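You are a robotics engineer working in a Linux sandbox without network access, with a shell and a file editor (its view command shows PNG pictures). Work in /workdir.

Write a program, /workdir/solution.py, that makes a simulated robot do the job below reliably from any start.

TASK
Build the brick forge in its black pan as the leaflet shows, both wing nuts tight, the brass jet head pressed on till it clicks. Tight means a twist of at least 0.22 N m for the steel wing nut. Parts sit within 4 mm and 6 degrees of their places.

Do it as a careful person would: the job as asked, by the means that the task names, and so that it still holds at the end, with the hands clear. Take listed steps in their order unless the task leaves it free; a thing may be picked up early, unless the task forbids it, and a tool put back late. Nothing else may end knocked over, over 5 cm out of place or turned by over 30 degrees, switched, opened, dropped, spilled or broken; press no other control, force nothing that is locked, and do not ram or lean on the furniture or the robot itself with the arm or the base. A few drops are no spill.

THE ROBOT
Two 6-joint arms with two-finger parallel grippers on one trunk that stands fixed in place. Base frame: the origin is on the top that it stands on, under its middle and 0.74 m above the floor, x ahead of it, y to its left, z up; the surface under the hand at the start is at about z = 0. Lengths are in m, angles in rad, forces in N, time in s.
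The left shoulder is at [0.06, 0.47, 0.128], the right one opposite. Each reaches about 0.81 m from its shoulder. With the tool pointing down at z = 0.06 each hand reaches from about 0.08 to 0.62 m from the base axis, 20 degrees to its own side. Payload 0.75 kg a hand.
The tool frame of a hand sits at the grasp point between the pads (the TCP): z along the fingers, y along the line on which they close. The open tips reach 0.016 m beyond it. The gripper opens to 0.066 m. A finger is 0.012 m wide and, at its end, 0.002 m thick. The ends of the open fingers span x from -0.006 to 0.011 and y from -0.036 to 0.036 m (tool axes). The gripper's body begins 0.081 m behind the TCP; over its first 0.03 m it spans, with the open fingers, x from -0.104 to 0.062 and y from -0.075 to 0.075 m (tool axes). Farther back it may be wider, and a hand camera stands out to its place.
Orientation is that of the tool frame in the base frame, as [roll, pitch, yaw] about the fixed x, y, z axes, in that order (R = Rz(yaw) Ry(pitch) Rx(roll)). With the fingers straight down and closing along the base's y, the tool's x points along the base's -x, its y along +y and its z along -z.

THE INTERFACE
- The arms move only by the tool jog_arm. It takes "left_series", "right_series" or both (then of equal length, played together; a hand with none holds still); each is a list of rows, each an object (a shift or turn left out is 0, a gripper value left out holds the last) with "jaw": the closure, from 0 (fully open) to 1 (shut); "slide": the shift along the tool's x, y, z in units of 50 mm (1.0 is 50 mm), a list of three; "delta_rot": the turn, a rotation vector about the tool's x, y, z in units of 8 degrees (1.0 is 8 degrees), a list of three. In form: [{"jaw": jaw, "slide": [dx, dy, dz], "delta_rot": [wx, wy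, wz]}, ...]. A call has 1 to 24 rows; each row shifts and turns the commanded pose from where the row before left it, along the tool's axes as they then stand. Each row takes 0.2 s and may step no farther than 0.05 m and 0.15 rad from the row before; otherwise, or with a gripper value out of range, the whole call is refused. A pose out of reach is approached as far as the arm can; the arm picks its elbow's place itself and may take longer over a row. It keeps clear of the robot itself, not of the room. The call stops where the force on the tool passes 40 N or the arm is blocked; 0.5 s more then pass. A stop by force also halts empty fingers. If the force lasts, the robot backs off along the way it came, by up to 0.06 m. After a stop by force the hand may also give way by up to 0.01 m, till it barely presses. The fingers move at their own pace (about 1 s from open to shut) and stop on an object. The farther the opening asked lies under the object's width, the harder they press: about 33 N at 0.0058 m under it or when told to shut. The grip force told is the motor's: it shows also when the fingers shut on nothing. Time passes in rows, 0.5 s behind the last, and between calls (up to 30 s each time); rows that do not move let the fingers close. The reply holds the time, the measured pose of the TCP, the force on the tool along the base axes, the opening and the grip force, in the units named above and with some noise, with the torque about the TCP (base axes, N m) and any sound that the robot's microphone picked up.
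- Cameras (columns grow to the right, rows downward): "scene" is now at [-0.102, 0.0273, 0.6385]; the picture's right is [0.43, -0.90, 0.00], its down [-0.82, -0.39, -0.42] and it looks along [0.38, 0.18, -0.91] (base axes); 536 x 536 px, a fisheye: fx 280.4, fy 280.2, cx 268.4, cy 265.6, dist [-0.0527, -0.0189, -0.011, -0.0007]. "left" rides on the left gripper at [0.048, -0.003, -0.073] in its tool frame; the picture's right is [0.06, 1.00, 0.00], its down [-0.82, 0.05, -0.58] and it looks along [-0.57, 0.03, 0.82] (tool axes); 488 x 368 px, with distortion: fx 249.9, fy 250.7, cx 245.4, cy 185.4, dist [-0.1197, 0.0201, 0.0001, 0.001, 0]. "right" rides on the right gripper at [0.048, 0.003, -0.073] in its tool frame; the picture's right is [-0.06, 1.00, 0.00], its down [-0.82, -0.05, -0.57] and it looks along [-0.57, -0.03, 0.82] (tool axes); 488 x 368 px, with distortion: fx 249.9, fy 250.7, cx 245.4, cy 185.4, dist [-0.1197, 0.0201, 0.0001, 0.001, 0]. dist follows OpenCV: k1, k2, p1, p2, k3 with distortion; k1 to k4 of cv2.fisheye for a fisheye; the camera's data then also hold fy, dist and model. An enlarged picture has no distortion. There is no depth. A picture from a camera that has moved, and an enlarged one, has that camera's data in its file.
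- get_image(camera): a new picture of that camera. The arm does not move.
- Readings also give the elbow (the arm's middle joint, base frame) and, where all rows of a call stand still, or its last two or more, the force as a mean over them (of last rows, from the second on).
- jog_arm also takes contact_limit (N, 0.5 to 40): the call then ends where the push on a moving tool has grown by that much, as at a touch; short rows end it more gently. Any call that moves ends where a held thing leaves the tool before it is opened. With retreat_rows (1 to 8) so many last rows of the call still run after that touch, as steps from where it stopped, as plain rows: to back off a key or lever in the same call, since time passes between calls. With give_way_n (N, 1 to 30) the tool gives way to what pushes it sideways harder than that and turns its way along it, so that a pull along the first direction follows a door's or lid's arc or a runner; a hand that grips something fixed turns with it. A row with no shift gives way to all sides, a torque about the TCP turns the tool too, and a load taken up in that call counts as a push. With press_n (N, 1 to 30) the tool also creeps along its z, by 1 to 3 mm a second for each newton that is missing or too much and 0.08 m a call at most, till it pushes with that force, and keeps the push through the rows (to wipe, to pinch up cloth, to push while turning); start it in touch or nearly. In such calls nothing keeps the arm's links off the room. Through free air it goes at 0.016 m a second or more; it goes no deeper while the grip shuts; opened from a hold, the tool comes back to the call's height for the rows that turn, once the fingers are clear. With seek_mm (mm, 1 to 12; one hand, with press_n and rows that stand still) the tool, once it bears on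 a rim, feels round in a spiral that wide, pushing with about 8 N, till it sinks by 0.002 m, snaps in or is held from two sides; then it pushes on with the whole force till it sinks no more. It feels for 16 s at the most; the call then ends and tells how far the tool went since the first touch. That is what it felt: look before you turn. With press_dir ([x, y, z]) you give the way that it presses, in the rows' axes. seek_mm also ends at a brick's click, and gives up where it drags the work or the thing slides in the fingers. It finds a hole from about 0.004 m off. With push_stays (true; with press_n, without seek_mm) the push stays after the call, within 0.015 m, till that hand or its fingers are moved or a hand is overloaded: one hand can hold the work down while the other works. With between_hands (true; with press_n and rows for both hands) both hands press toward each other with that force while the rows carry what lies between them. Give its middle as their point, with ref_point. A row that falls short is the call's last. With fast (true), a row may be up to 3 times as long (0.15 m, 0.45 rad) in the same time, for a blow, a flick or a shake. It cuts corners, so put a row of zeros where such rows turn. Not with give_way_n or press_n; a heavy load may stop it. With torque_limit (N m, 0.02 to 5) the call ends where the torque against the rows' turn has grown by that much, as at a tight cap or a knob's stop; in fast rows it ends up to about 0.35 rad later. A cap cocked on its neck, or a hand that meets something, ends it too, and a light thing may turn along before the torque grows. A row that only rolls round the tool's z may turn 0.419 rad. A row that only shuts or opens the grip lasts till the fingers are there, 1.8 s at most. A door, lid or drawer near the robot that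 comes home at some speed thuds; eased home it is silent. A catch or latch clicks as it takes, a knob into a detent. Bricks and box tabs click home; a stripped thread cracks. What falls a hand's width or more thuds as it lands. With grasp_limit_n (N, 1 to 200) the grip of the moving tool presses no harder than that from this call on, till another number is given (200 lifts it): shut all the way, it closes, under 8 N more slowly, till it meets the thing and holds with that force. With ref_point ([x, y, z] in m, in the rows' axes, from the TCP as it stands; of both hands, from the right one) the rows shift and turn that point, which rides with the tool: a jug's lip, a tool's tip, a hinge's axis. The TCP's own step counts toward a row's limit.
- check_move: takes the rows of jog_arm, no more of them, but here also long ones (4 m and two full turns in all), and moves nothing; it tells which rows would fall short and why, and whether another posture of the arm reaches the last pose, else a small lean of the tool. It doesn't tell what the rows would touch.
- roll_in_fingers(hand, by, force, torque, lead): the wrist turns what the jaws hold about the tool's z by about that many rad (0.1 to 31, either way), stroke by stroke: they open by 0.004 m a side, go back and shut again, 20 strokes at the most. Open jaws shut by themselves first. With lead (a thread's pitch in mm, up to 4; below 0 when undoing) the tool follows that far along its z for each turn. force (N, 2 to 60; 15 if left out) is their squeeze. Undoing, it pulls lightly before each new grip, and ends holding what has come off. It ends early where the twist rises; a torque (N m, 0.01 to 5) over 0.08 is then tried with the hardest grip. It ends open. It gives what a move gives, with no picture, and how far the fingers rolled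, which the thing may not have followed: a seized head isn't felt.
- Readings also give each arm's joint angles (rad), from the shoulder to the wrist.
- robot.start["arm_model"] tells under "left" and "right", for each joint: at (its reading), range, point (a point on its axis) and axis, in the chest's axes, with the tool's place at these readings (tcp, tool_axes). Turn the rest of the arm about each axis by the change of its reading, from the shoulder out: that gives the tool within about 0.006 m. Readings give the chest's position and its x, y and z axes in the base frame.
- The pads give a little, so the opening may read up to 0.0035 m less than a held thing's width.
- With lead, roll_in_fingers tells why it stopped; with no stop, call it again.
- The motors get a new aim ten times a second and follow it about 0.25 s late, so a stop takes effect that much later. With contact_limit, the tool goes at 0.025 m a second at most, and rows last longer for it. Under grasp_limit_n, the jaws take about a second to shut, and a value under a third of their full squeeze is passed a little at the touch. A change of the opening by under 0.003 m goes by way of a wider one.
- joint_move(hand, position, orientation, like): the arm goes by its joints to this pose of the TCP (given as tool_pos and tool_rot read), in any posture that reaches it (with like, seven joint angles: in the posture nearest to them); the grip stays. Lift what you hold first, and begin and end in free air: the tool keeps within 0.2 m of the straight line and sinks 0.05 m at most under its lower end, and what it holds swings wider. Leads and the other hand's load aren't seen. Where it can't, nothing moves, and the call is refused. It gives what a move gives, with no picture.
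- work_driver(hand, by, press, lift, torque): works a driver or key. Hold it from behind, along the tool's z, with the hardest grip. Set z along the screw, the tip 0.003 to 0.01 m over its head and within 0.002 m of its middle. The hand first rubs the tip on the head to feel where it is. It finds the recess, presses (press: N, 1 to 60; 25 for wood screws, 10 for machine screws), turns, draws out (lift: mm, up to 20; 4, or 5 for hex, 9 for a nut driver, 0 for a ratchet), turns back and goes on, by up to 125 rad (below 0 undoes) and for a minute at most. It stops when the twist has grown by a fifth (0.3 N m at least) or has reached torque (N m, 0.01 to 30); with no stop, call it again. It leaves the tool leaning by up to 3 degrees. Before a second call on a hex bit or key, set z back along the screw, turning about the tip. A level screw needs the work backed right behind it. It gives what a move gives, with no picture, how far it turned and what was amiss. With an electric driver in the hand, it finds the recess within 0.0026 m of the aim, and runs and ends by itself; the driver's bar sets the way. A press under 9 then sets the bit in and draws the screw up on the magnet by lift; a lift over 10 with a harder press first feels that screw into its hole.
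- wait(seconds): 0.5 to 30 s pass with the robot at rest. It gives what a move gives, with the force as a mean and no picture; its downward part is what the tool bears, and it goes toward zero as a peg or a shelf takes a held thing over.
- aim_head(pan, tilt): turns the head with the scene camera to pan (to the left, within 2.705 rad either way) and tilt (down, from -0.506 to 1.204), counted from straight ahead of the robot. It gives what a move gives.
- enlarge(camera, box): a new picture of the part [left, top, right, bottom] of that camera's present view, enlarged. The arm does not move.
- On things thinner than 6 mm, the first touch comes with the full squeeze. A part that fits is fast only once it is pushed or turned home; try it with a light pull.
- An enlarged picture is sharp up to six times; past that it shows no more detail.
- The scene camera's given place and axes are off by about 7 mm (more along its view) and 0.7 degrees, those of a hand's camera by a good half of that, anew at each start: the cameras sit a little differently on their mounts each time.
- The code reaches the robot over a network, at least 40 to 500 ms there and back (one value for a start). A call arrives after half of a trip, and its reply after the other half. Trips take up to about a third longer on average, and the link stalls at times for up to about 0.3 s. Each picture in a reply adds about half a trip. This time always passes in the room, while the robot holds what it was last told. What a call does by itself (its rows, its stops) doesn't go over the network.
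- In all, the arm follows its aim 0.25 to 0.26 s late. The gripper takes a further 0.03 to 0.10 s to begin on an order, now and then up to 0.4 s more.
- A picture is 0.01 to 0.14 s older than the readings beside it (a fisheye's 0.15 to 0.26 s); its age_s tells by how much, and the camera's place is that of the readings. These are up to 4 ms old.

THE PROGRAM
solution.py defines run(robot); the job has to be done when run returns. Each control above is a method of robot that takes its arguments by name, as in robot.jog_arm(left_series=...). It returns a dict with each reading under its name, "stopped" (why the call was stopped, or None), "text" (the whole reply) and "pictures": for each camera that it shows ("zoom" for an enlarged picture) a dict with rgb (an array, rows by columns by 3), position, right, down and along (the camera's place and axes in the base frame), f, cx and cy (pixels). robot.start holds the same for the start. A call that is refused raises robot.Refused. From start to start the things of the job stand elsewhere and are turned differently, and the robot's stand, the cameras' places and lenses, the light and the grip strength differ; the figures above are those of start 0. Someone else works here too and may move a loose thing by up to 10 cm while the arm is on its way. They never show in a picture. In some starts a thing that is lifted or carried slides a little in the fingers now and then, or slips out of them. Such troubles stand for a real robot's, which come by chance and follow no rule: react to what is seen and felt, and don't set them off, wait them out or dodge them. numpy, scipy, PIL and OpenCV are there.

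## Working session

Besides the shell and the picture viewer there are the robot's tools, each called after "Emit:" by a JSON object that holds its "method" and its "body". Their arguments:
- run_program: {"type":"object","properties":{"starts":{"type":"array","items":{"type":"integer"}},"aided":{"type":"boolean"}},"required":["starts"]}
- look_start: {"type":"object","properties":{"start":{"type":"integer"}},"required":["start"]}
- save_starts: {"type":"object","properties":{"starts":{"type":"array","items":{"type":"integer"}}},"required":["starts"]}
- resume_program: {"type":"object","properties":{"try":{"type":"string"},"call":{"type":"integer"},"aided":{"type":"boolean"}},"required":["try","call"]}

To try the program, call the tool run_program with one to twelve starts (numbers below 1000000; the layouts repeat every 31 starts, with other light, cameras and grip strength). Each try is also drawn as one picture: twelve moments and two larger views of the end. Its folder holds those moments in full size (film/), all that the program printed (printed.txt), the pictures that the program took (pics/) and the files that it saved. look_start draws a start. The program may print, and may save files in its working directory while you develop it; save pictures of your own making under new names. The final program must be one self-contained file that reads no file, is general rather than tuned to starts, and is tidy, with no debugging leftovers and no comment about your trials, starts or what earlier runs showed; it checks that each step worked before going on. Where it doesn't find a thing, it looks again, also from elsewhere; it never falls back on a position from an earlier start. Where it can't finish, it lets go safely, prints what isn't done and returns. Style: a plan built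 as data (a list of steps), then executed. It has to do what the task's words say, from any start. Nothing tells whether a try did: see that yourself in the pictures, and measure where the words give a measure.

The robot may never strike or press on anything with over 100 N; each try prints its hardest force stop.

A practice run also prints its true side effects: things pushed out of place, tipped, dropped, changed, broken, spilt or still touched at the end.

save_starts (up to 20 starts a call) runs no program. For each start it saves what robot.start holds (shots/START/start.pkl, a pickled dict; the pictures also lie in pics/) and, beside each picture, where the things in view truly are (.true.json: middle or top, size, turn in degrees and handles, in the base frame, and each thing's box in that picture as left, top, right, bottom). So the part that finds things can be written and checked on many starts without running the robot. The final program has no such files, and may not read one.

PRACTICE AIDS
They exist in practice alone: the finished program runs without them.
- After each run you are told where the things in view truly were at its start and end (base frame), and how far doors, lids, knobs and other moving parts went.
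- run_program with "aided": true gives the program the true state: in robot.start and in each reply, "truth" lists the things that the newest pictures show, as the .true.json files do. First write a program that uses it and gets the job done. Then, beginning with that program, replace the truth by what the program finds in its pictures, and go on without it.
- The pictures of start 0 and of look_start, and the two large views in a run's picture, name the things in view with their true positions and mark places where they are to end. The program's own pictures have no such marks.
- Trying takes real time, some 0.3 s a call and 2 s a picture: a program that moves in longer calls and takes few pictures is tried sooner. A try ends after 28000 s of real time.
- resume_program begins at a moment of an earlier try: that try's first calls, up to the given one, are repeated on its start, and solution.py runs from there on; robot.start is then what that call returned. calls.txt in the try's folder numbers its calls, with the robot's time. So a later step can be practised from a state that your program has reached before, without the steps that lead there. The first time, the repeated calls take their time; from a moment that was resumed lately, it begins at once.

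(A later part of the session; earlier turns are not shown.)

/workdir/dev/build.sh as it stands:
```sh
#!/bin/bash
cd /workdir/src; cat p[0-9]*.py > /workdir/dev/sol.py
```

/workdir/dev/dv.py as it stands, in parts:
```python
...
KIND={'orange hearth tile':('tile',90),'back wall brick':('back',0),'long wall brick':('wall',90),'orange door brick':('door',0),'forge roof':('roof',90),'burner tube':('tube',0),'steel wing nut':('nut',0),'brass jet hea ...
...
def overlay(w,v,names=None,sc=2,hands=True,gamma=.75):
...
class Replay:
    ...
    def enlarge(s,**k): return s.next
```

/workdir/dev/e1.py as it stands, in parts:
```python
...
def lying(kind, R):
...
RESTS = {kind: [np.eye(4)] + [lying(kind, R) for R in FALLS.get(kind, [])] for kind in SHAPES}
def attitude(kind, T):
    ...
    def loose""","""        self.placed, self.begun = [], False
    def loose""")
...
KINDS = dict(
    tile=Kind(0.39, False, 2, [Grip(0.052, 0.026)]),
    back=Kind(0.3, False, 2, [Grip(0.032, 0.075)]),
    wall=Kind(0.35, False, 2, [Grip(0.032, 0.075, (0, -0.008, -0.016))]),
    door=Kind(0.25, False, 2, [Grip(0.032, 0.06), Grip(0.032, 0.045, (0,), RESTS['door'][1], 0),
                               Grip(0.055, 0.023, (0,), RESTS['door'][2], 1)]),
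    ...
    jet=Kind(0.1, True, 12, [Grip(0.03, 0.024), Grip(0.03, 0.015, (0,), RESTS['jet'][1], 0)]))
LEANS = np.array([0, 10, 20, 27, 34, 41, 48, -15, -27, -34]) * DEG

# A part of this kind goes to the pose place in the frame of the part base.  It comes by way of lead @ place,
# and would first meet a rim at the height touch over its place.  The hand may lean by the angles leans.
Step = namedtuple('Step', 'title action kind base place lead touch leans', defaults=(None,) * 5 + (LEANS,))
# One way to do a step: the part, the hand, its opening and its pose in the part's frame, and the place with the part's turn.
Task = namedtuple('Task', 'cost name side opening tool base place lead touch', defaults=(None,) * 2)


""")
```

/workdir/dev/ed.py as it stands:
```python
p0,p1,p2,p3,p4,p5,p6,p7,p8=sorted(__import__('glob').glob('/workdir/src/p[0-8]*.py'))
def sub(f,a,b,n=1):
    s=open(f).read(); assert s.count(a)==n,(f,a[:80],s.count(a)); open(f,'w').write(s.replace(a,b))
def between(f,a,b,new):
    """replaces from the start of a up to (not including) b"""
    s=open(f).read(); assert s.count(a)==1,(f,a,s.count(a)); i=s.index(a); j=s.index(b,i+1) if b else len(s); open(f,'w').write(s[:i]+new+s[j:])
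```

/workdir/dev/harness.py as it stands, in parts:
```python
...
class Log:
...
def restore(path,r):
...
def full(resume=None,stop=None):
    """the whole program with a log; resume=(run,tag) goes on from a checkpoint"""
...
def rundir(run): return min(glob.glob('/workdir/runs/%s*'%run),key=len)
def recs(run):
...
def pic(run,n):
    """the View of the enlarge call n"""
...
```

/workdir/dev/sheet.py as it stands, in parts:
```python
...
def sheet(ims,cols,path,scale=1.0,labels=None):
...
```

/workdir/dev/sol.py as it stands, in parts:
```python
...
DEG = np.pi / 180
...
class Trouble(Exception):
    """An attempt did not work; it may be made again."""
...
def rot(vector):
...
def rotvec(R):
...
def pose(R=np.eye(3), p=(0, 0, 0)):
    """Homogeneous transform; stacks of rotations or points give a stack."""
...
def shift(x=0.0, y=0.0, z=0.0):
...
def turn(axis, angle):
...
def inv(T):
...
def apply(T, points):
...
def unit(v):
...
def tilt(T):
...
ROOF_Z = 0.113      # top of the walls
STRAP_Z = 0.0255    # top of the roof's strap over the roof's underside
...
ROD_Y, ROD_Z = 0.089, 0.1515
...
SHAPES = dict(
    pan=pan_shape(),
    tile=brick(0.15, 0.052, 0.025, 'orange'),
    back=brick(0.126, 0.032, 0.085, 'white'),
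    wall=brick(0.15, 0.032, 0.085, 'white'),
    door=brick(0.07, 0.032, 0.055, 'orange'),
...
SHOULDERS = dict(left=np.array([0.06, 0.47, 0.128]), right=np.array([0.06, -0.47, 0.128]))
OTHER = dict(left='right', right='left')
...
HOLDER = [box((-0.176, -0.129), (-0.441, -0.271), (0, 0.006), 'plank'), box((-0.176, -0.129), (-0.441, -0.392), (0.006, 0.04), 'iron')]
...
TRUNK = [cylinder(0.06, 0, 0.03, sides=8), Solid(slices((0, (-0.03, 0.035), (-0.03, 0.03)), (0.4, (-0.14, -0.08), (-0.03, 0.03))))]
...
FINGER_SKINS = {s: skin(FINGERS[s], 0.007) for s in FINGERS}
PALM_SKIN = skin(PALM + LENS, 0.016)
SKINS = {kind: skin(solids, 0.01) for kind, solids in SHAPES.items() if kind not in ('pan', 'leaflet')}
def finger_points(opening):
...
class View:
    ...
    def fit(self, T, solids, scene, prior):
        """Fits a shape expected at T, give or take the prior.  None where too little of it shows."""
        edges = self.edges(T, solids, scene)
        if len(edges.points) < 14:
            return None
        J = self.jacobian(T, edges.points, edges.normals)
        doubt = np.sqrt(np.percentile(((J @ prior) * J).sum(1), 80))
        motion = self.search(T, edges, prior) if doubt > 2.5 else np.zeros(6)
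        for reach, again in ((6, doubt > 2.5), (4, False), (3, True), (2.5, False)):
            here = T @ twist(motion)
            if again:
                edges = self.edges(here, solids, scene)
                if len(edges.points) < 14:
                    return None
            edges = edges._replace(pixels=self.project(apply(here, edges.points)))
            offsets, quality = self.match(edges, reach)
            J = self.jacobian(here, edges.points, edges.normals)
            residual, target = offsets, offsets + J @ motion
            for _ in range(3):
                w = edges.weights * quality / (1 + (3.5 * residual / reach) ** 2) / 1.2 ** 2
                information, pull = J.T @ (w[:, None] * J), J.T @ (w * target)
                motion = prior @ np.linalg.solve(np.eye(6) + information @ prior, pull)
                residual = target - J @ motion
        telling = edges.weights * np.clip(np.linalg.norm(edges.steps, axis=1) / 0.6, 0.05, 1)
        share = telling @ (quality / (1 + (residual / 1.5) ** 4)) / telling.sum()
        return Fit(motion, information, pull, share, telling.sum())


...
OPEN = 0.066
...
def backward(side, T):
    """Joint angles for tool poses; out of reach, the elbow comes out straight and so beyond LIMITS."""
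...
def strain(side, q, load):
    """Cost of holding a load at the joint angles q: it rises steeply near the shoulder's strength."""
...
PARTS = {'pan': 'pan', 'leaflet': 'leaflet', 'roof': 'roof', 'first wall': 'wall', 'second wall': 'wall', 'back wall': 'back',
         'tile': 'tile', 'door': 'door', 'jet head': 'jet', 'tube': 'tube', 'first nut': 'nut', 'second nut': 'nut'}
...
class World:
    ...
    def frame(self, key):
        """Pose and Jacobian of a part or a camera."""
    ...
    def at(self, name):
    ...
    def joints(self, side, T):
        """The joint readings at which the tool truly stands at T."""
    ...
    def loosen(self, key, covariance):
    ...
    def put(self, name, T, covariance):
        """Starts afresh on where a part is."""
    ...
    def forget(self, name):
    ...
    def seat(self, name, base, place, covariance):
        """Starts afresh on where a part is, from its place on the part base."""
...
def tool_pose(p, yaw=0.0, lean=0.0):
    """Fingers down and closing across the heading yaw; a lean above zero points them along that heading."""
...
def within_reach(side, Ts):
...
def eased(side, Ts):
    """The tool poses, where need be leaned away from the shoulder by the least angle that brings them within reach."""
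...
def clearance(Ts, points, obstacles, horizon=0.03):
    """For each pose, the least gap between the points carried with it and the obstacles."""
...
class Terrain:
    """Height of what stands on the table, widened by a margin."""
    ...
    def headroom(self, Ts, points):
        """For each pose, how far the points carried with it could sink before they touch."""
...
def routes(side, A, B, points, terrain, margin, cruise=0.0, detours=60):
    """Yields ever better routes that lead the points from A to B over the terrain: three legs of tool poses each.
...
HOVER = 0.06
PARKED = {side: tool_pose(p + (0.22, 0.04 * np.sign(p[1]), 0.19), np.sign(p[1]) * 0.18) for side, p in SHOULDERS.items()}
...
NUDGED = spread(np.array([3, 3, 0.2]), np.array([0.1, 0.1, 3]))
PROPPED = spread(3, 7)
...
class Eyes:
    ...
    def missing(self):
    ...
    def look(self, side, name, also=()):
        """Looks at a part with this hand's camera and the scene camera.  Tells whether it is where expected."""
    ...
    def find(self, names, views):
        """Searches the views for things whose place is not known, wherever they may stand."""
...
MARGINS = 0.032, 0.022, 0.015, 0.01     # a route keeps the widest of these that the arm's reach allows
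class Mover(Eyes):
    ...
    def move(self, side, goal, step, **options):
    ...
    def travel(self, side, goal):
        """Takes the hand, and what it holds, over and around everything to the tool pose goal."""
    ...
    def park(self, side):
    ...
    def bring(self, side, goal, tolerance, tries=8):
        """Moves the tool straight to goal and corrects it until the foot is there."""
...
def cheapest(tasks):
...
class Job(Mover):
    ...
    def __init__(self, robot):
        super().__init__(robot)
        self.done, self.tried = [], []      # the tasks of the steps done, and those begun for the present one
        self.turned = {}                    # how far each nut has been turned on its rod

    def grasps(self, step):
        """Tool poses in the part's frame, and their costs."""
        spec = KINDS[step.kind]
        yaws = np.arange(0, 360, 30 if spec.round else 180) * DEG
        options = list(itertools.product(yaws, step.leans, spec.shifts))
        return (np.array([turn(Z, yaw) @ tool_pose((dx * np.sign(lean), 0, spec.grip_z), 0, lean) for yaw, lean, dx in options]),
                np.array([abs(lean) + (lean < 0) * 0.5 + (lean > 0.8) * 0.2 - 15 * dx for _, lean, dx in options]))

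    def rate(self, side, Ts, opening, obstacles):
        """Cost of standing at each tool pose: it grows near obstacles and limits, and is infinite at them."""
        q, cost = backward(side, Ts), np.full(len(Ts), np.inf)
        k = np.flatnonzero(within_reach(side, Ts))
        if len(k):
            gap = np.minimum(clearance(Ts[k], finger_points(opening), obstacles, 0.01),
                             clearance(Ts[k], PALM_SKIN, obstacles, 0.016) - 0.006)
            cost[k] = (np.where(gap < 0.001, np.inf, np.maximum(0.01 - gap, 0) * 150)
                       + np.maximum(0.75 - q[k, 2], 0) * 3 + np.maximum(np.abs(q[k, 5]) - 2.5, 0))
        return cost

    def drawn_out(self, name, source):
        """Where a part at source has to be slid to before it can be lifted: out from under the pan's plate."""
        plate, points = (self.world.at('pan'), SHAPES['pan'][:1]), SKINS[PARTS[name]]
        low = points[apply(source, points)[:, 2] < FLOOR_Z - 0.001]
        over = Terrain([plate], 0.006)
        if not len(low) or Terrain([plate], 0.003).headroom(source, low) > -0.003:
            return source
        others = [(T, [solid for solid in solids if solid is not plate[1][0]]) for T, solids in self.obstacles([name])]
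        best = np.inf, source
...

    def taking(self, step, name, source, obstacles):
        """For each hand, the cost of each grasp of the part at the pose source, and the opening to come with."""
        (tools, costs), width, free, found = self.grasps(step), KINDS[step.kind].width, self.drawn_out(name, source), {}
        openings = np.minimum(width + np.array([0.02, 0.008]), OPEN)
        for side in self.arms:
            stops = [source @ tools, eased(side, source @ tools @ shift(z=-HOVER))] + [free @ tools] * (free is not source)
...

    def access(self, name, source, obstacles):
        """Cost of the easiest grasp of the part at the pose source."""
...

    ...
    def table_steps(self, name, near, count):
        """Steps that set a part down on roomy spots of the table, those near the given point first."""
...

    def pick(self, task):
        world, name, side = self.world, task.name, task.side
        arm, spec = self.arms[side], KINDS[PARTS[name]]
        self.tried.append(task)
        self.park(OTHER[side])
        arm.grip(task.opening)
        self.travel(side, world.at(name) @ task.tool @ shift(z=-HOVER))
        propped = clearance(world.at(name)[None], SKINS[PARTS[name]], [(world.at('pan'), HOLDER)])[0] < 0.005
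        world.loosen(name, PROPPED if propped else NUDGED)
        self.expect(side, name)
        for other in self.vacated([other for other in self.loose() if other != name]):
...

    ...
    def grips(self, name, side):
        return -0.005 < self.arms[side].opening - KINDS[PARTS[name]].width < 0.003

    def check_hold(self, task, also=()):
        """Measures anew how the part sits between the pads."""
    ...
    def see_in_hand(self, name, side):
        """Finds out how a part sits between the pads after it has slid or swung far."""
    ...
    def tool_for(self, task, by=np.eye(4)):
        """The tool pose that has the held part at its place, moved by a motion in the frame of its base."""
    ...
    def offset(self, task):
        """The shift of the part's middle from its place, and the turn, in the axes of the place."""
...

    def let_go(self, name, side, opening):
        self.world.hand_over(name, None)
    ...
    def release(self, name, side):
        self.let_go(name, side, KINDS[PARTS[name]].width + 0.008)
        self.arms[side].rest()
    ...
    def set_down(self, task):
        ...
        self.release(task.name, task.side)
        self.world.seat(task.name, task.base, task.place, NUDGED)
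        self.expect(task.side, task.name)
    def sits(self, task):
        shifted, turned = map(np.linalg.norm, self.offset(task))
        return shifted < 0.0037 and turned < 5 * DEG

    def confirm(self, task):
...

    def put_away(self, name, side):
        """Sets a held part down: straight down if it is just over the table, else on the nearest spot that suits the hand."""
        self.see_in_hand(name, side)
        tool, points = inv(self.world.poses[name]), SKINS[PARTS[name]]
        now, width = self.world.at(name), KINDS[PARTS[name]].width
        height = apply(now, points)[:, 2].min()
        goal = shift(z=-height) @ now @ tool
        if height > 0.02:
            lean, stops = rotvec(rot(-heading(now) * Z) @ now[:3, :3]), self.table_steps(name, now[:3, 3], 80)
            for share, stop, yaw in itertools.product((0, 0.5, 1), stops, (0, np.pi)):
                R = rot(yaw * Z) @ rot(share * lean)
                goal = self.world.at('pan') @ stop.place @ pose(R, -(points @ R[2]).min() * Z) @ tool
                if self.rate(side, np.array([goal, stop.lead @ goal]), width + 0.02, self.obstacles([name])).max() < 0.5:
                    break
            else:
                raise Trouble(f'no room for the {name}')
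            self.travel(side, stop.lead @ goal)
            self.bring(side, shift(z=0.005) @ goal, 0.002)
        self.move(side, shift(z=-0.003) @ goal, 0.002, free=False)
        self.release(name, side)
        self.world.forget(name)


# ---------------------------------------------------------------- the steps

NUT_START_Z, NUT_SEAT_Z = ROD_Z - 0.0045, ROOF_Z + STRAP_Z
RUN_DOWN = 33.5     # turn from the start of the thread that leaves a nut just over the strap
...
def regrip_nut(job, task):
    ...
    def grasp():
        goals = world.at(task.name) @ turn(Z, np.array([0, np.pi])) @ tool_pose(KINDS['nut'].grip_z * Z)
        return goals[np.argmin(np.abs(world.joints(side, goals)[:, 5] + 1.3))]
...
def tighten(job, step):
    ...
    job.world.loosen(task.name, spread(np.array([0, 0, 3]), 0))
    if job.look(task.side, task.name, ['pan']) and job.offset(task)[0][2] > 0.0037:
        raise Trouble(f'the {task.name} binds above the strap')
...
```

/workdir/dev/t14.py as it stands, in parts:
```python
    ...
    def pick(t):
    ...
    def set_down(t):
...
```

```bash
cd /workdir/dev; cat >> e1.py <<'EOF'
sub(p7,"""LEANS = np.array([0, 10, 20, 27, 34, 41, 48, -15, -27, -34]) * DEG

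# A part of this kind goes to the pose place in the frame of the part base.  It comes by way of lead @ place,
# and would first meet a rim at the height touch over its place.  The hand may lean by the angles leans.
Step = namedtuple('Step', 'title action kind base place lead touch leans', defaults=(None,) * 5 + (LEANS,))
# One way to do a step: the part, the hand, its opening and its pose in the part's frame, and the place with the part's turn.
Task = namedtuple('Task', 'cost name side opening tool base place lead touch', defaults=(None,) * 2)
""","""LEANS = np.array([0, 10, 20, 27, 34, 41, 48, -15, -27, -34]) * DEG
TIPPING = np.array([34, 41, 48, 55, -34, -41, -48, -55]) * DEG

# A part of this kind goes to the pose place in the frame of the part base.  It comes by way of lead @ place,
# and would first meet a rim at the height touch over its place.  The hand may lean by the angles leans.
Step = namedtuple('Step', 'title action kind base place lead touch leans grip', defaults=(None,) * 5 + (LEANS, 0))
# One way to do a step: the part, the hand, its opening and its pose in the part's frame.  The place is one of
# the poses that look the same as the step's own, spot.
Task = namedtuple('Task', 'cost name side opening tool base place lead touch spot grip', defaults=(None,) * 2)
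""")
sub(p7,"""        self.turned = {}                    # how far each nut has been turned on its rod
""","""        self.turned = {}                    # how far each nut has been turned on its rod
        self.widths = {}                    # of each part between the pads, as it was last picked up
""")
between(p7,"    def grasps(self, step):","    def drawn_out(",'''    def grasps(self, step):
        """Tool poses in the part's frame that point downward at the step's place, and their costs."""
        spec, grip = KINDS[step.kind], KINDS[step.kind].grips[step.grip]
        yaws, tools, costs = np.arange(0, 360, 30 if spec.round and not step.grip else 180) * DEG, [], []
        for yaw, lean, dx in itertools.product(yaws, step.leans, grip.shifts):
            height = max(grip.height, 0.001 - apply(tool_pose(0 * Z, 0, lean), FINGER_SKINS[1])[:, 2].min())
            tool = inv(grip.rest) @ turn(Z, yaw) @ tool_pose((dx * np.sign(lean), 0, height), 0, lean)
            if (step.place @ tool)[2, 2] < -0.3:
                tools.append(tool)
                costs.append(abs(lean) + (lean < 0) * 0.5 + (lean > 0.8) * 0.2 - 15 * dx + 0.3 * bool(step.grip))
        return np.array(tools), np.array(costs)

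    def rate(self, side, Ts, opening, obstacles):
        """Cost of standing at each tool pose: it grows near obstacles and limits, and is infinite at them."""
        q, cost, fingers = backward(side, Ts), np.full(len(Ts), np.inf), finger_points(opening)
        k = np.flatnonzero(within_reach(side, Ts) & (apply(Ts, fingers)[..., 2].min(1) > 0) & (apply(Ts, PALM_SKIN)[..., 2].min(1) > 0.01))
        if len(k):
            gap = np.minimum(clearance(Ts[k], fingers, obstacles, 0.01), clearance(Ts[k], PALM_SKIN, obstacles, 0.016) - 0.006)
            cost[k] = (np.where(gap < 0.001, np.inf, np.maximum(0.01 - gap, 0) * 150)
                       + np.maximum(0.75 - q[k, 2], 0) * 3 + np.maximum(np.abs(q[k, 5]) - 2.5, 0))
        return cost

''')
sub(p7,"""        if not len(low) or Terrain([plate], 0.003).headroom(source, low) > -0.003:""",
"""        if apply(source, points)[:, 2].min() > 0.012 or Terrain([plate], 0.003).headroom(source, low) > -0.003:""")
sub(p7,"""        (tools, costs), width, free, found = self.grasps(step), KINDS[step.kind].width, self.drawn_out(name, source), {}
        openings = np.minimum(width + np.array([0.02, 0.008]), OPEN)
""","""        (tools, costs), free, found = self.grasps(step), self.drawn_out(name, source), {}
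        openings = np.minimum(KINDS[step.kind].grips[step.grip].width + np.array([0.02, 0.008]), OPEN)
""")
between(p7,"    def access(self","    def pick(self",'''    def table_steps(self, name, source, righting=False):
        """For each grip that suits a part at the pose source, a Step that sets it down at the origin, as it lay or righted."""
        kind, number = PARTS[name], attitude(PARTS[name], source)
        return [Step('', None, kind, 'pan', RESTS[kind][grip.righted if righting else number], shift(z=0.02), 0.0,
                     TIPPING if righting else LEANS, k)
                for k, grip in enumerate(KINDS[kind].grips) if attitude(kind, grip.rest) == number]

    def access(self, name, source, obstacles, righting=False):
        """Cost of the easiest grasp of the part at the pose source."""
        return min((costs.min() for step in self.table_steps(name, source, righting)
                    for costs, _ in self.taking(step, name, source, obstacles).values()), default=np.inf)

    def barred(self, side, T):
        """Whether the robot would not let the hand come to the tool pose T, so near to its own body."""
        hand = np.vstack([finger_points(OPEN), PALM_SKIN])
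        return (clearance(T[None], hand, [(np.eye(4), TRUNK)], 0.06)[0] < 0.05
                and self.arms[side].barred(self.world.joints(side, np.array([PARKED[side], eased(side, T @ shift(z=-HOVER)), T]))))

    def choose(self, step, name, source):
        """The best Task that takes the part from the pose source to the step's place, or None."""
        spec, base, tools, tasks = KINDS[step.kind], self.world.at(step.base), self.grasps(step)[0], []
        obstacles, free, grip = self.obstacles([name]), self.drawn_out(name, source), spec.grips[step.grip]
        for side, (costs, openings) in self.taking(step, name, source, obstacles).items():
            k = np.flatnonzero(np.isfinite(costs))
            for i in range(spec.symmetry if len(k) else 0):
                place = step.place @ turn(Z, 2 * np.pi * i / spec.symmetry)
                there, before = base @ place @ tools[k], eased(side, base @ step.lead @ place @ tools[k])
                total = costs[k] + strain(side, backward(side, there), spec.mass) + np.max(
                    [self.rate(side, Ts, grip.width + 0.008, obstacles) for Ts in (there, before, eased(side, there @ shift(z=-0.04)))], 0)
                tasks += [Task(cost, name, side, openings[j], tools[j], step.base, place, step.lead, step.touch, step.place, grip)
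                          for cost, j in zip(total, k) if np.isfinite(cost)]
        terrain = Terrain(obstacles, 0.8 * MARGINS[-1]) if tasks else None
        for task in sorted(tasks, key=lambda task: task.cost)[:12]:
            hand = np.vstack([finger_points(task.opening), PALM_SKIN])
            trips = ((free @ task.tool, eased(task.side, base @ task.lead @ task.place @ task.tool),
                      np.vstack([finger_points(grip.width), PALM_SKIN, apply(inv(task.tool), SKINS[step.kind])])),
                     (PARKED[task.side], eased(task.side, source @ task.tool @ shift(z=-HOVER)), hand))
            if all(any(routes(task.side, *trip, terrain, MARGINS[-1])) for trip in trips) \\
                    and not any(self.barred(task.side, T @ task.tool) for T in (source, base @ task.place)):
                return task
        return None

    def spots(self, name, rest, near, count):
        """Poses for a part in the attitude rest on roomy spots of the table, those near the given point first."""
        kind, pan = PARTS[name], self.world.at('pan')
        grid = np.mgrid[0.11:0.56:0.03, -0.36:0.37:0.03, 0:np.pi * (2 if attitude(kind, rest) else 1):np.pi / 4].reshape(3, -1).T
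        Ts = pose(rot(grid[:, 2:] * Z), grid * (1, 1, 0)) @ rest
        room = clearance(Ts, SKINS[kind][::3], self.obstacles([name]) + [(pan @ shift(z=-0.02), SHAPES['pan'][:1])], 0.05)
        cost, found = np.where(room > 0.015, np.linalg.norm(grid[:, :2] - near[:2], axis=1) - 4 * room, np.inf), []
        while len(found) < count and np.isfinite(cost.min()):
            k = cost.argmin()
            found.append(Ts[k])
            cost += np.where(np.arange(len(grid)) == k, np.inf, 0.05 * (np.abs(grid - grid[k]).max(1) < 0.07))
        return found

    def detour(self, name, onward, righting=False):
        """The best Task that sets the part down elsewhere on the table; its cost includes onward(its new pose)."""
        source, obstacles, best = self.world.at(name), self.obstacles([name]), []
        for step in self.table_steps(name, source, righting):
            tasks, middles = [], [self.spots(name, step.place, np.array([0.2, 0.2 * p[1]]), 16) for p in SHOULDERS.values()]
            if np.isfinite(min(costs.min() for costs, _ in self.taking(step, name, source, obstacles).values())):
                for T in itertools.chain(*zip(*middles)):
                    cost = onward(T)
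                    task = self.choose(step._replace(place=inv(self.world.at('pan')) @ T), name, source) if np.isfinite(cost) else None
                    tasks += [task._replace(cost=task.cost + cost)] if task else []
                    if len(tasks) == 6:
                        break
            best += tasks
        return cheapest(best)

    def aside(self, name, ghosts=()):
        """The Task that takes a part to where it is easy to pick up again and leaves the ghosts room, or None."""
        obstacles = self.obstacles([name]) + list(ghosts)
        return self.detour(name, lambda T: self.access(name, T, obstacles))

    def preliminary(self, step, name):
        """The Task that has to come first where the step cannot be done, or not well, with the part as it lies."""
        source, obstacles = self.world.at(name), self.obstacles([name])

        def onward(T):
            if attitude(step.kind, T):
                return self.access(name, T, obstacles, righting=True) + 1
            return getattr(self.choose(step, name, T), 'cost', np.inf) + 0.3

        if np.isfinite(self.access(name, source, obstacles)):
            return attitude(step.kind, source) and self.detour(name, onward, righting=True) or self.detour(name, onward)
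        return cheapest(self.aside(other) for other in self.loose() if other != name and PARTS[other] in KINDS
                        and np.isfinite(self.access(name, source, self.obstacles([name, other]))))

    def fetch(self, step):
        """Picks up a part for the step.  First it may be set down elsewhere or righted, or a neighbour be moved out of the way."""
        for rounds in range(6):
            names = [name for name in self.loose() if PARTS[name] == step.kind]
            direct = cheapest(self.choose(step, name, self.world.at(name)) for name in names
                              if not attitude(step.kind, self.world.at(name)))
            if direct and (rounds or direct.cost < 1.6):
                return self.pick(direct)
            task = cheapest([direct] + [self.preliminary(step, name) for name in names])
            if not task:
                break
            if task is direct:
                return self.pick(direct)
            self.set_down(self.pick(task))
        raise Trouble(f'no {step.kind} can be reached' if names else f'no {step.kind} is in sight')

    def unsteadiness(self, name, T):
        """The doubt about a part that was last seen at T: it may lie askew unless it stands on the bare table."""
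        kind = PARTS[name]
        propped = clearance(T[None], SKINS[kind], [(self.world.at('pan'), HOLDER)])[0] < 0.005
        return PROPPED if propped or T[2, 3] > 0.005 or tilt(T) > 3 * DEG else NUDGED

''')
sub(p7,"""        self.tried.append(task)
        self.park(OTHER[side])""","""        self.tried.append(task)
        self.widths[name] = task.grip.width
        self.park(OTHER[side])""")
sub(p7,"""        propped = clearance(world.at(name)[None], SKINS[PARTS[name]], [(world.at('pan'), HOLDER)])[0] < 0.005
        world.loosen(name, PROPPED if propped else NUDGED)
""","""        world.loosen(name, self.unsteadiness(name, world.at(name)))
""")
sub(p7,"self.arms[side].opening - KINDS[PARTS[name]].width < 0.003","self.arms[side].opening - self.widths[name] < 0.003")
sub(p7,"self.let_go(name, side, KINDS[PARTS[name]].width + 0.008)","self.let_go(name, side, self.widths[name] + 0.008)")
sub(p7,"self.world.seat(task.name, task.base, task.place, NUDGED)","self.world.seat(task.name, task.base, task.spot, self.unsteadiness(task.name, self.world.at(task.base) @ task.spot))")
sub(p7,"""        shifted, turned = map(np.linalg.norm, self.offset(task))
        return shifted < 0.0037 and turned < 5 * DEG
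""","""        shifted, turned = self.offset(task)
        return np.linalg.norm(shifted[:2]) < 0.0037 and shifted[2] < 0.003 and np.linalg.norm(turned) < 5 * DEG
""")
between(p7,"        for _ in range(3):\n            self.bring(side, self.tool_for(task, shift(z=task.touch + 0.01))","    def let_go(",'''        for aim in AIMS:
            self.bring(side, self.tool_for(task, shift(z=task.touch + 0.01)), 0.001)
            if not self.look(side, task.name, ['pan']):
                self.check_hold(task, ['pan'])
            self.bring(side, self.tool_for(task, shift(*aim, task.touch + 0.004)), 0.0006)
            self.move(side, self.tool_for(task, shift(*aim, -press)), 0.003, free=False)
            if self.offset(task)[0][2] > 0.0015:
                self.move(side, self.tool_for(task, shift(*aim, -press - 0.003)), 0.003, free=False)
                self.check_hold(task, ['pan'])
            if self.offset(task)[0][2] < 0.0025:
                return
        raise Trouble(f'the {task.name} does not go down into its place')

''')
sub(p7,"""TIPPING = np.array([34, 41, 48, 55, -34, -41, -48, -55]) * DEG
""","""TIPPING = np.array([34, 41, 48, 55, -34, -41, -48, -55]) * DEG
AIMS = (0, 0), (0, 0), (0.002, 0), (-0.002, 0), (0, 0.002), (0, -0.002)     # tried in turn where a part meets a rim
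""")
between(p7,"    def put_away(",None,'''    def put_away(self, name, side):
        """Sets a held part down: straight down if it is just over the table, else on the nearest spot that suits the hand."""
        self.see_in_hand(name, side)
        kind, now, tool = PARTS[name], self.world.at(name), inv(self.world.poses[name])
        height = apply(now, SKINS[kind])[:, 2].min()
        goal = shift(z=-height) @ now @ tool
        if height > 0.02:
            rest = RESTS[kind][attitude(kind, now)]
            lean = rotvec(Rotation.align_vectors(rest[2, :3], now[2, :3])[0].as_matrix())
            for share, T, yaw in itertools.product((0, 0.5, 1), self.spots(name, rest, now[:3, 3], 80), (0, np.pi)):
                goal = pose(p=T[:3, 3] * (1, 1, 0)) @ turn(Z, yaw) @ lying(kind, pose(T[:3, :3] @ rot(share * lean))) @ tool
                if self.rate(side, np.array([goal, shift(z=0.02) @ goal]), self.widths[name] + 0.02, self.obstacles([name])).max() < 0.5:
                    break
            else:
                raise Trouble(f'no room for the {name}')
            self.travel(side, shift(z=0.02) @ goal)
            self.bring(side, shift(z=0.005) @ goal, 0.002)
        self.move(side, shift(z=-0.003) @ goal, 0.002, free=False)
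        self.release(name, side)
        self.world.forget(name)


''')
sub(p8,"NUT_START_Z, NUT_SEAT_Z = ROD_Z - 0.0045, ROOF_Z + STRAP_Z","NUT_START_Z, NUT_SEAT_Z = ROD_Z - 0.0045, ROOF_Z + STRAP_Z + 0.0015")
sub(p8,"KINDS['nut'].grip_z * Z","KINDS['nut'].grips[0].height * Z")
sub(p8,"job.offset(task)[0][2] > 0.0037:","job.offset(task)[0][2] > 0.003:")
EOF
python e1.py && bash build.sh && python -c "import sol" && cat t14.py && cat sv.py | head -60
```

```text
from dv import *
import sys
G=pickle.load(open('/workdir/dev/survey_truth.pkl','rb'))
def mk(l):
    job=Job(Replay(pickle.load(open('/workdir/shots/%d/start.pkl'%l,'rb')))); w=job.world
    for n,T in G[l]['poses'].items(): w.put({'jet':'jet head'}.get(n,n),T,NUDGED)
    if 'leaflet' not in w.poses: w.put('leaflet',planar(.62,-.35,0),NUDGED)
    job.placed=['pan']; return job
def dry(job):
    w=job.world; out=[]
    def desc(t):
        gs=[gravity(t.side,backward(t.side,T@t.tool),KINDS[PARTS[t.name]].mass)[1] for T in (job.drawn_out(t.name,w.at(t.name)),w.at(t.base)@t.place)]
        return '%s%.0f(%.1f%s%s)'%(t.side[0].upper(),-np.arcsin(t.tool[2,0])/DEG,t.cost,'n' if t.opening<KINDS[PARTS[t.name]].width+.009 else '',' g%.1f/%.1f'%tuple(gs) if max(gs)>10.3 else '')
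    def pick(t):
        d=job.drawn_out(t.name,w.at(t.name))[:2,3]-w.at(t.name)[:2,3]
        out.append(desc(t)+(' out%s'%(d*1e3).round() if d.any() else '')); return t
    def set_down(t):
        out.append('[%s]>%s>'%(t.name,(w.at(t.base)@t.place)[:2,3])); w.put(t.name,w.at(t.base)@t.place,NUDGED)
    job.pick=pick; job.set_down=set_down
    make_room(job,None)
    for step in PLAN:
        if step.lead is None: continue
        out.append(' | '+step.kind+' ')
        try: n=job.fetch(step._replace(place=DOOR_LEANING) if step.kind=='door' else step).name
        except Trouble: out.append('NONE'); n=[n for n in job.loose() if PARTS[n]==step.kind][0]
        w.put(n,w.at(step.base)@step.place,NUDGED); job.placed.append(n)
    return ''.join(out)
if __name__=='__main__':
  for l in map(int,sys.argv[1:]):
    t0=time.time(); s=dry(mk(l)); print(l,'%.0fs'%(time.time()-t0),s,flush=True)
from dv import *
import harness
def load(layout):
    d=glob.glob('/workdir/runs/0[12][09]_start%d'%(62+layout))[0]
    job=harness.restore(d+'/state_survey.pkl',None)
    job.truth=json.load(open('/workdir/shots/%d/pics/000_scene.true.json'%layout))
    return job
if __name__=='__main__':
    import sys
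    ims=[]
    for l in map(int,sys.argv[1:]):
        ims+= [v.rgb for v in load(l).views]
    sheet(ims,3,'/tmp/a.png',1 if len(sys.argv)==2 else .6)
```

```bash
cd /workdir/dev; cat dv.py | head -70; cat t12.py; cat topple.py
```

```text
"""development helpers"""
import pickle,time,json,glob,os
import numpy as np, cv2
from sheet import sheet
import sol
from sol import *
np.set_printoptions(precision=2,suppress=True,linewidth=200)
KIND={'orange hearth tile':('tile',90),'back wall brick':('back',0),'long wall brick':('wall',90),'orange door brick':('door',0),'forge roof':('roof',90),'burner tube':('tube',0),'steel wing nut':('nut',0),'brass jet head':('jet',0),'leaflet':('leaflet',90)}
def truth_poses(truth):
    out=[]
    for t in truth:
        k,a=KIND[t['name']]; out.append((k,planar(*t['centre'][:2],(t['yaw']+a)*DEG,t['foot_top_z'][0]),t))
    return out
def put_truth(w,truth,cov=None):
    for k,T,t in truth_poses(truth):
        n=next(n for n in PARTS if PARTS[n]==k and n not in w.poses); w.put(n,T,spread(np.array([3,3,.2]),np.array([.1,.1,2])) if cov is None else cov)
def overlay(w,v,names=None,sc=2,hands=True,gamma=.75):
    im=cv2.resize((255*(v.rgb/255.)**gamma).astype(np.uint8),None,fx=sc,fy=sc,interpolation=cv2.INTER_CUBIC)
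    def dots(px,c):
        for u in px:
            x,y=np.round((u+.5)*sc-.5).astype(int); im[y:y+1+(sc>1),x:x+1+(sc>1)]=c
    for n in names or w.poses:
        dots(v.edges(w.at(n),SHAPES[PARTS[n]],w.scene(v.camera,[n]),400).pixels,(0,255,255))
    if hands:
        g=np.mgrid[0:v.size[1]:2,0:v.size[0]:2][::-1].reshape(2,-1).T
        d,o,c=v.cast(g.astype(float),[x for s in w.arms for x in w.arm_solids(s,v.camera)])
        o=o.reshape(len(range(0,v.size[1],2)),-1); e=np.zeros(o.shape,bool); e[1:]|=o[1:]!=o[:-1]; e[:,1:]|=o[:,1:]!=o[:,:-1]
        dots(np.maximum(g[e.ravel()]-.5,0),(255,0,255))
    return im
class Replay:
    def __init__(s,start): s.start=start
    def enlarge(s,**k): return s.next
from sv import *
import sys
G=pickle.load(open('survey_truth.pkl','rb'))
ORDER=['pan','leaflet','roof','first wall','second wall','back wall','tile','door','jet','tube','first nut','second nut']
for l in map(int,sys.argv[1:]):
    job=load(l); w=job.world; g=G[l]; t=time.time(); s=''
    job.rated={}; job.find(ORDER[:1],job.views); job.find(ORDER[1:],job.views)
    for n in ORDER:
        ok=n in w.poses; r=sorted(job.rated[n],key=lambda r:-r[0])
        if not ok: s+=' | %s MISSING %s'%(n,[round(float(x[0]),2) for x in r[:2]]); continue
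        T=w.at(n); far=[x[0] for x in r if np.linalg.norm(x[1][:3,3]-r[0][1][:3,3])>.015]
        s+=' | %s %.2f(%.2f)/%.2f'%(n.replace('first ','').replace('second ','')[:4],r[0][0],r[0][3],max(far,default=0))
        if n=='pan': v=job.views[2]; f=v.fit(T,HOLDER,[x for x in w.scene('scene') if x[1] is not HOLDER],spread(1,.1)); s+=' H%.2f'%(f.share if f else -1)
        if 0: s+=' %s %.0f'%((apply(inv(w.at('pan')),T[:3,3])*1e3).round(),heading(T)/DEG); continue
        if n=='leaflet': continue
        Tg=min([g['poses'][m] for m in g['poses'] if PARTS[m]==PARTS[n]],key=lambda A:np.linalg.norm(A[:3,3]-T[:3,3]))
        e=np.linalg.norm(apply(inv(w.at('pan')),T[:3,3])-apply(inv(g['poses']['pan']),Tg[:3,3]))*1e3; a=abs(wrap(heading(T)-heading(Tg),np.pi))/DEG
        if e>8 or (a>6 and n not in('tube','jet')): s+=' BAD %.0fmm %.0fdeg'%(e,a)
    print(l,'%.0fs'%(time.time()-t),s,flush=True)
    sheet([overlay(w,v,None,1,False) for v in job.views],3,'/tmp/f%d.png'%l)
"""practice only: lays parts on their sides to develop the recovery on"""
from harness import *
def topple(job,name,rng):
    w=job.world; kind=PARTS[name]
    ts=[job.choose(stop,name,w.at(name)) for stop in job.table_steps(name,w.at(name)[:3,3],4)]
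    ts=[t for t in ts if t]
    if not ts: return
    t=job.pick(cheapest(ts)); side=t.side; pts=SKINS[kind]; tool=inv(w.poses[name])
    ang=dict(nut=rng.choice([60,75]),tube=35,jet=55,door=42,wall=30,back=30)[kind]*DEG
    stops=job.table_steps(name,w.at(name)[:3,3]*.5+np.array([.15,.1*np.sign(SHOULDERS[side][1]),0]),60)
    for stop in stops:
        for k in range(12):
            axis=X if kind in('door','wall','back') else rot(rng.uniform(0,6.3)*Z)@X
            R=rot(rng.uniform(0,6.3)*Z)@rot(rng.choice([-1,1])*ang*axis)
            P=w.at('pan')@stop.place@pose(R,(.004-(pts@R[2]).min())*Z); goal=P@tool
            if job.rate(side,np.array([goal,shift(z=.03)@goal,goal@shift(z=-.05)]),.06,job.obstacles([name])).max()<.3 and apply(goal,np.vstack([finger_points(.066),PALM_SKIN]))[:,2].min()>.003:
                job.travel(side,shift(z=.03)@goal); job.bring(side,goal,.002); job.let_go(name,side,OPEN); job.arms[side].rest(1)
                w.forget(name); job.move(side,w.tool(side)@shift(z=-.05),.008)
                # keep clear of it
                tr=[x for x in job.robot.get_image(camera='scene')['truth'] if x['name'] in KIND and KIND[x['name']][0]==kind]
                log('TOPPLED',name,P[:3,3].round(3),tr); w.put(name,P,NUDGED); return
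    log('no pose for',name); job.set_down(t)
def go(robot):
    patch(False); job=Job(robot); prepare(job); rng=np.random.default_rng(int(robot.start['right_tool_pos'][0]*1e4)); gone=[]
    for name in ('first nut','second nut','jet head','tube','door','back wall'):
        try: topple(job,name,rng); gone.append(name)
        except Trouble as e: log('trouble',name,e); job.recover()
    for s in job.arms: job.park(s)
    for n in gone: job.world.forget(n)
    checkpoint(job,'0'); job.table_views(); log('TRUTH',*job.robot.get_image(camera='scene')['truth'])
run=guarded(go)
```

```bash
cd /workdir/dev; export OMP_NUM_THREADS=1 OPENBLAS_NUM_THREADS=1; python - <<'EOF'
from ed import *
sub(p7,"            if (step.place @ tool)[2, 2] < -0.3:","            if (step.place @ turn(Z, np.array([0, np.pi])) @ tool)[:, 2, 2].min() < -0.3:")
sub(p7,"""            lean = rotvec(Rotation.align_vectors(rest[2, :3], now[2, :3])[0].as_matrix())
""","""            lean = unit(np.cross(now[2, :3], rest[2, :3])) * np.arccos(min(now[2, :3] @ rest[2, :3], 1))
""")
sub('dv.py',"    def enlarge(s,**k): return s.next","    def enlarge(s,**k): return s.next\n    def check_move(s,**k): return dict(text='')")
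sub('t14.py',"KINDS[PARTS[t.name]].width+.009","t.grip.width+.009")
sub('t14.py',"w.put(t.name,w.at(t.base)@t.place,NUDGED)\n","w.put(t.name,w.at(t.base)@t.spot,NUDGED)\n")
EOF
bash build.sh
cat > t30.py <<'EOF'
"""finder on toppled parts"""
from harness import *
import sys
for s in sys.argv[1:]:
    run='029_start'+s; job=restore(rundir(run)+'/state_0.pkl',None); n0=Log.n; job.begun=True; job.widths={}; w=job.world
    views=[pic(run,n0+1+i) for i in range(6)]; truth=recs(run)[-1][3]['truth']
    miss=job.missing(); t=time.time(); job.find(miss,views); print(run,'%.0fs'%(time.time()-t))
    for n in miss:
        c=[t for t in truth if t['name'] in KIND and KIND[t['name']][0]==PARTS[n]]
        if n not in w.poses: print('  ',n,'MISSING',[(t['centre'],t['tilt']) for t in c]); continue
        loc=SKINS[PARTS[n]]; mid=apply(w.at(n),(loc.max(0)+loc.min(0))/2); t=min(c,key=lambda t:np.linalg.norm(mid-t['centre']))
        print('  ',n,'att',attitude(PARTS[n],w.at(n)),'d',((mid-t['centre'])*1e3).round(),'tilt %.0f'%(tilt(w.at(n))/DEG),t['tilt'],t['centre'])
    for v in views: v.T=w.at('scene')
    sheet([overlay(w,v,None,1,False) for v in views],3,'/tmp/f%s.png'%s)
EOF
python t30.py 0 6 > /tmp/o1 & python t30.py 7 16 > /tmp/o2; wait; cat /tmp/o1 /tmp/o2
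```

```text
029_start0 53s
   back wall att 1 d [ 8.  4. -1.] tilt 90 90 [0.532, 0.333, 0.016]
   jet head att 1 d [ 7.  2. -0.] tilt 90 90 [0.173, 0.001, 0.015]
   tube MISSING [([0.123, -0.37, 0.015], 90)]
   first nut att 0 d [ 5.  2. -1.] tilt 0 0 [0.132, -0.003, 0.013]
   second nut att 0 d [ 5.  3. -1.] tilt 0 0 [0.101, 0.267, 0.013]
029_start6 41s
   door att 0 d [ 4. -1. -1.] tilt 0 0 [0.367, -0.414, 0.028]
   tube att 1 d [ 1.  2. -1.] tilt 90 90 [0.373, -0.384, 0.015]
   first nut att 0 d [ 4. -2. -1.] tilt 0 0 [0.195, -0.155, 0.013]
   second nut att 2 d [ 3. -0. -0.] tilt 90 90 [0.325, 0.278, 0.009]
029_start7 52s
   back wall MISSING [([0.345, 0.223, 0.044], 29)]
   jet head att 1 d [-5.  0.  0.] tilt 90 90 [0.177, -0.176, 0.015]
   tube MISSING [([0.301, -0.428, 0.015], 90)]
   first nut att 2 d [-8.  5. -0.] tilt 90 90 [0.55, 0.341, 0.009]
029_start16 47s
   back wall att 1 d [1. 1. 3.] tilt 91 90 [0.387, 0.226, 0.03]
   door att 2 d [ 1.  1. -1.] tilt 90 90 [0.231, -0.217, 0.016]
   jet head att 1 d [1. 1. 0.] tilt 90 90 [0.133, -0.147, 0.015]
   first nut att 0 d [ 0.  2. -1.] tilt 0 0 [0.284, 0.206, 0.013]
```

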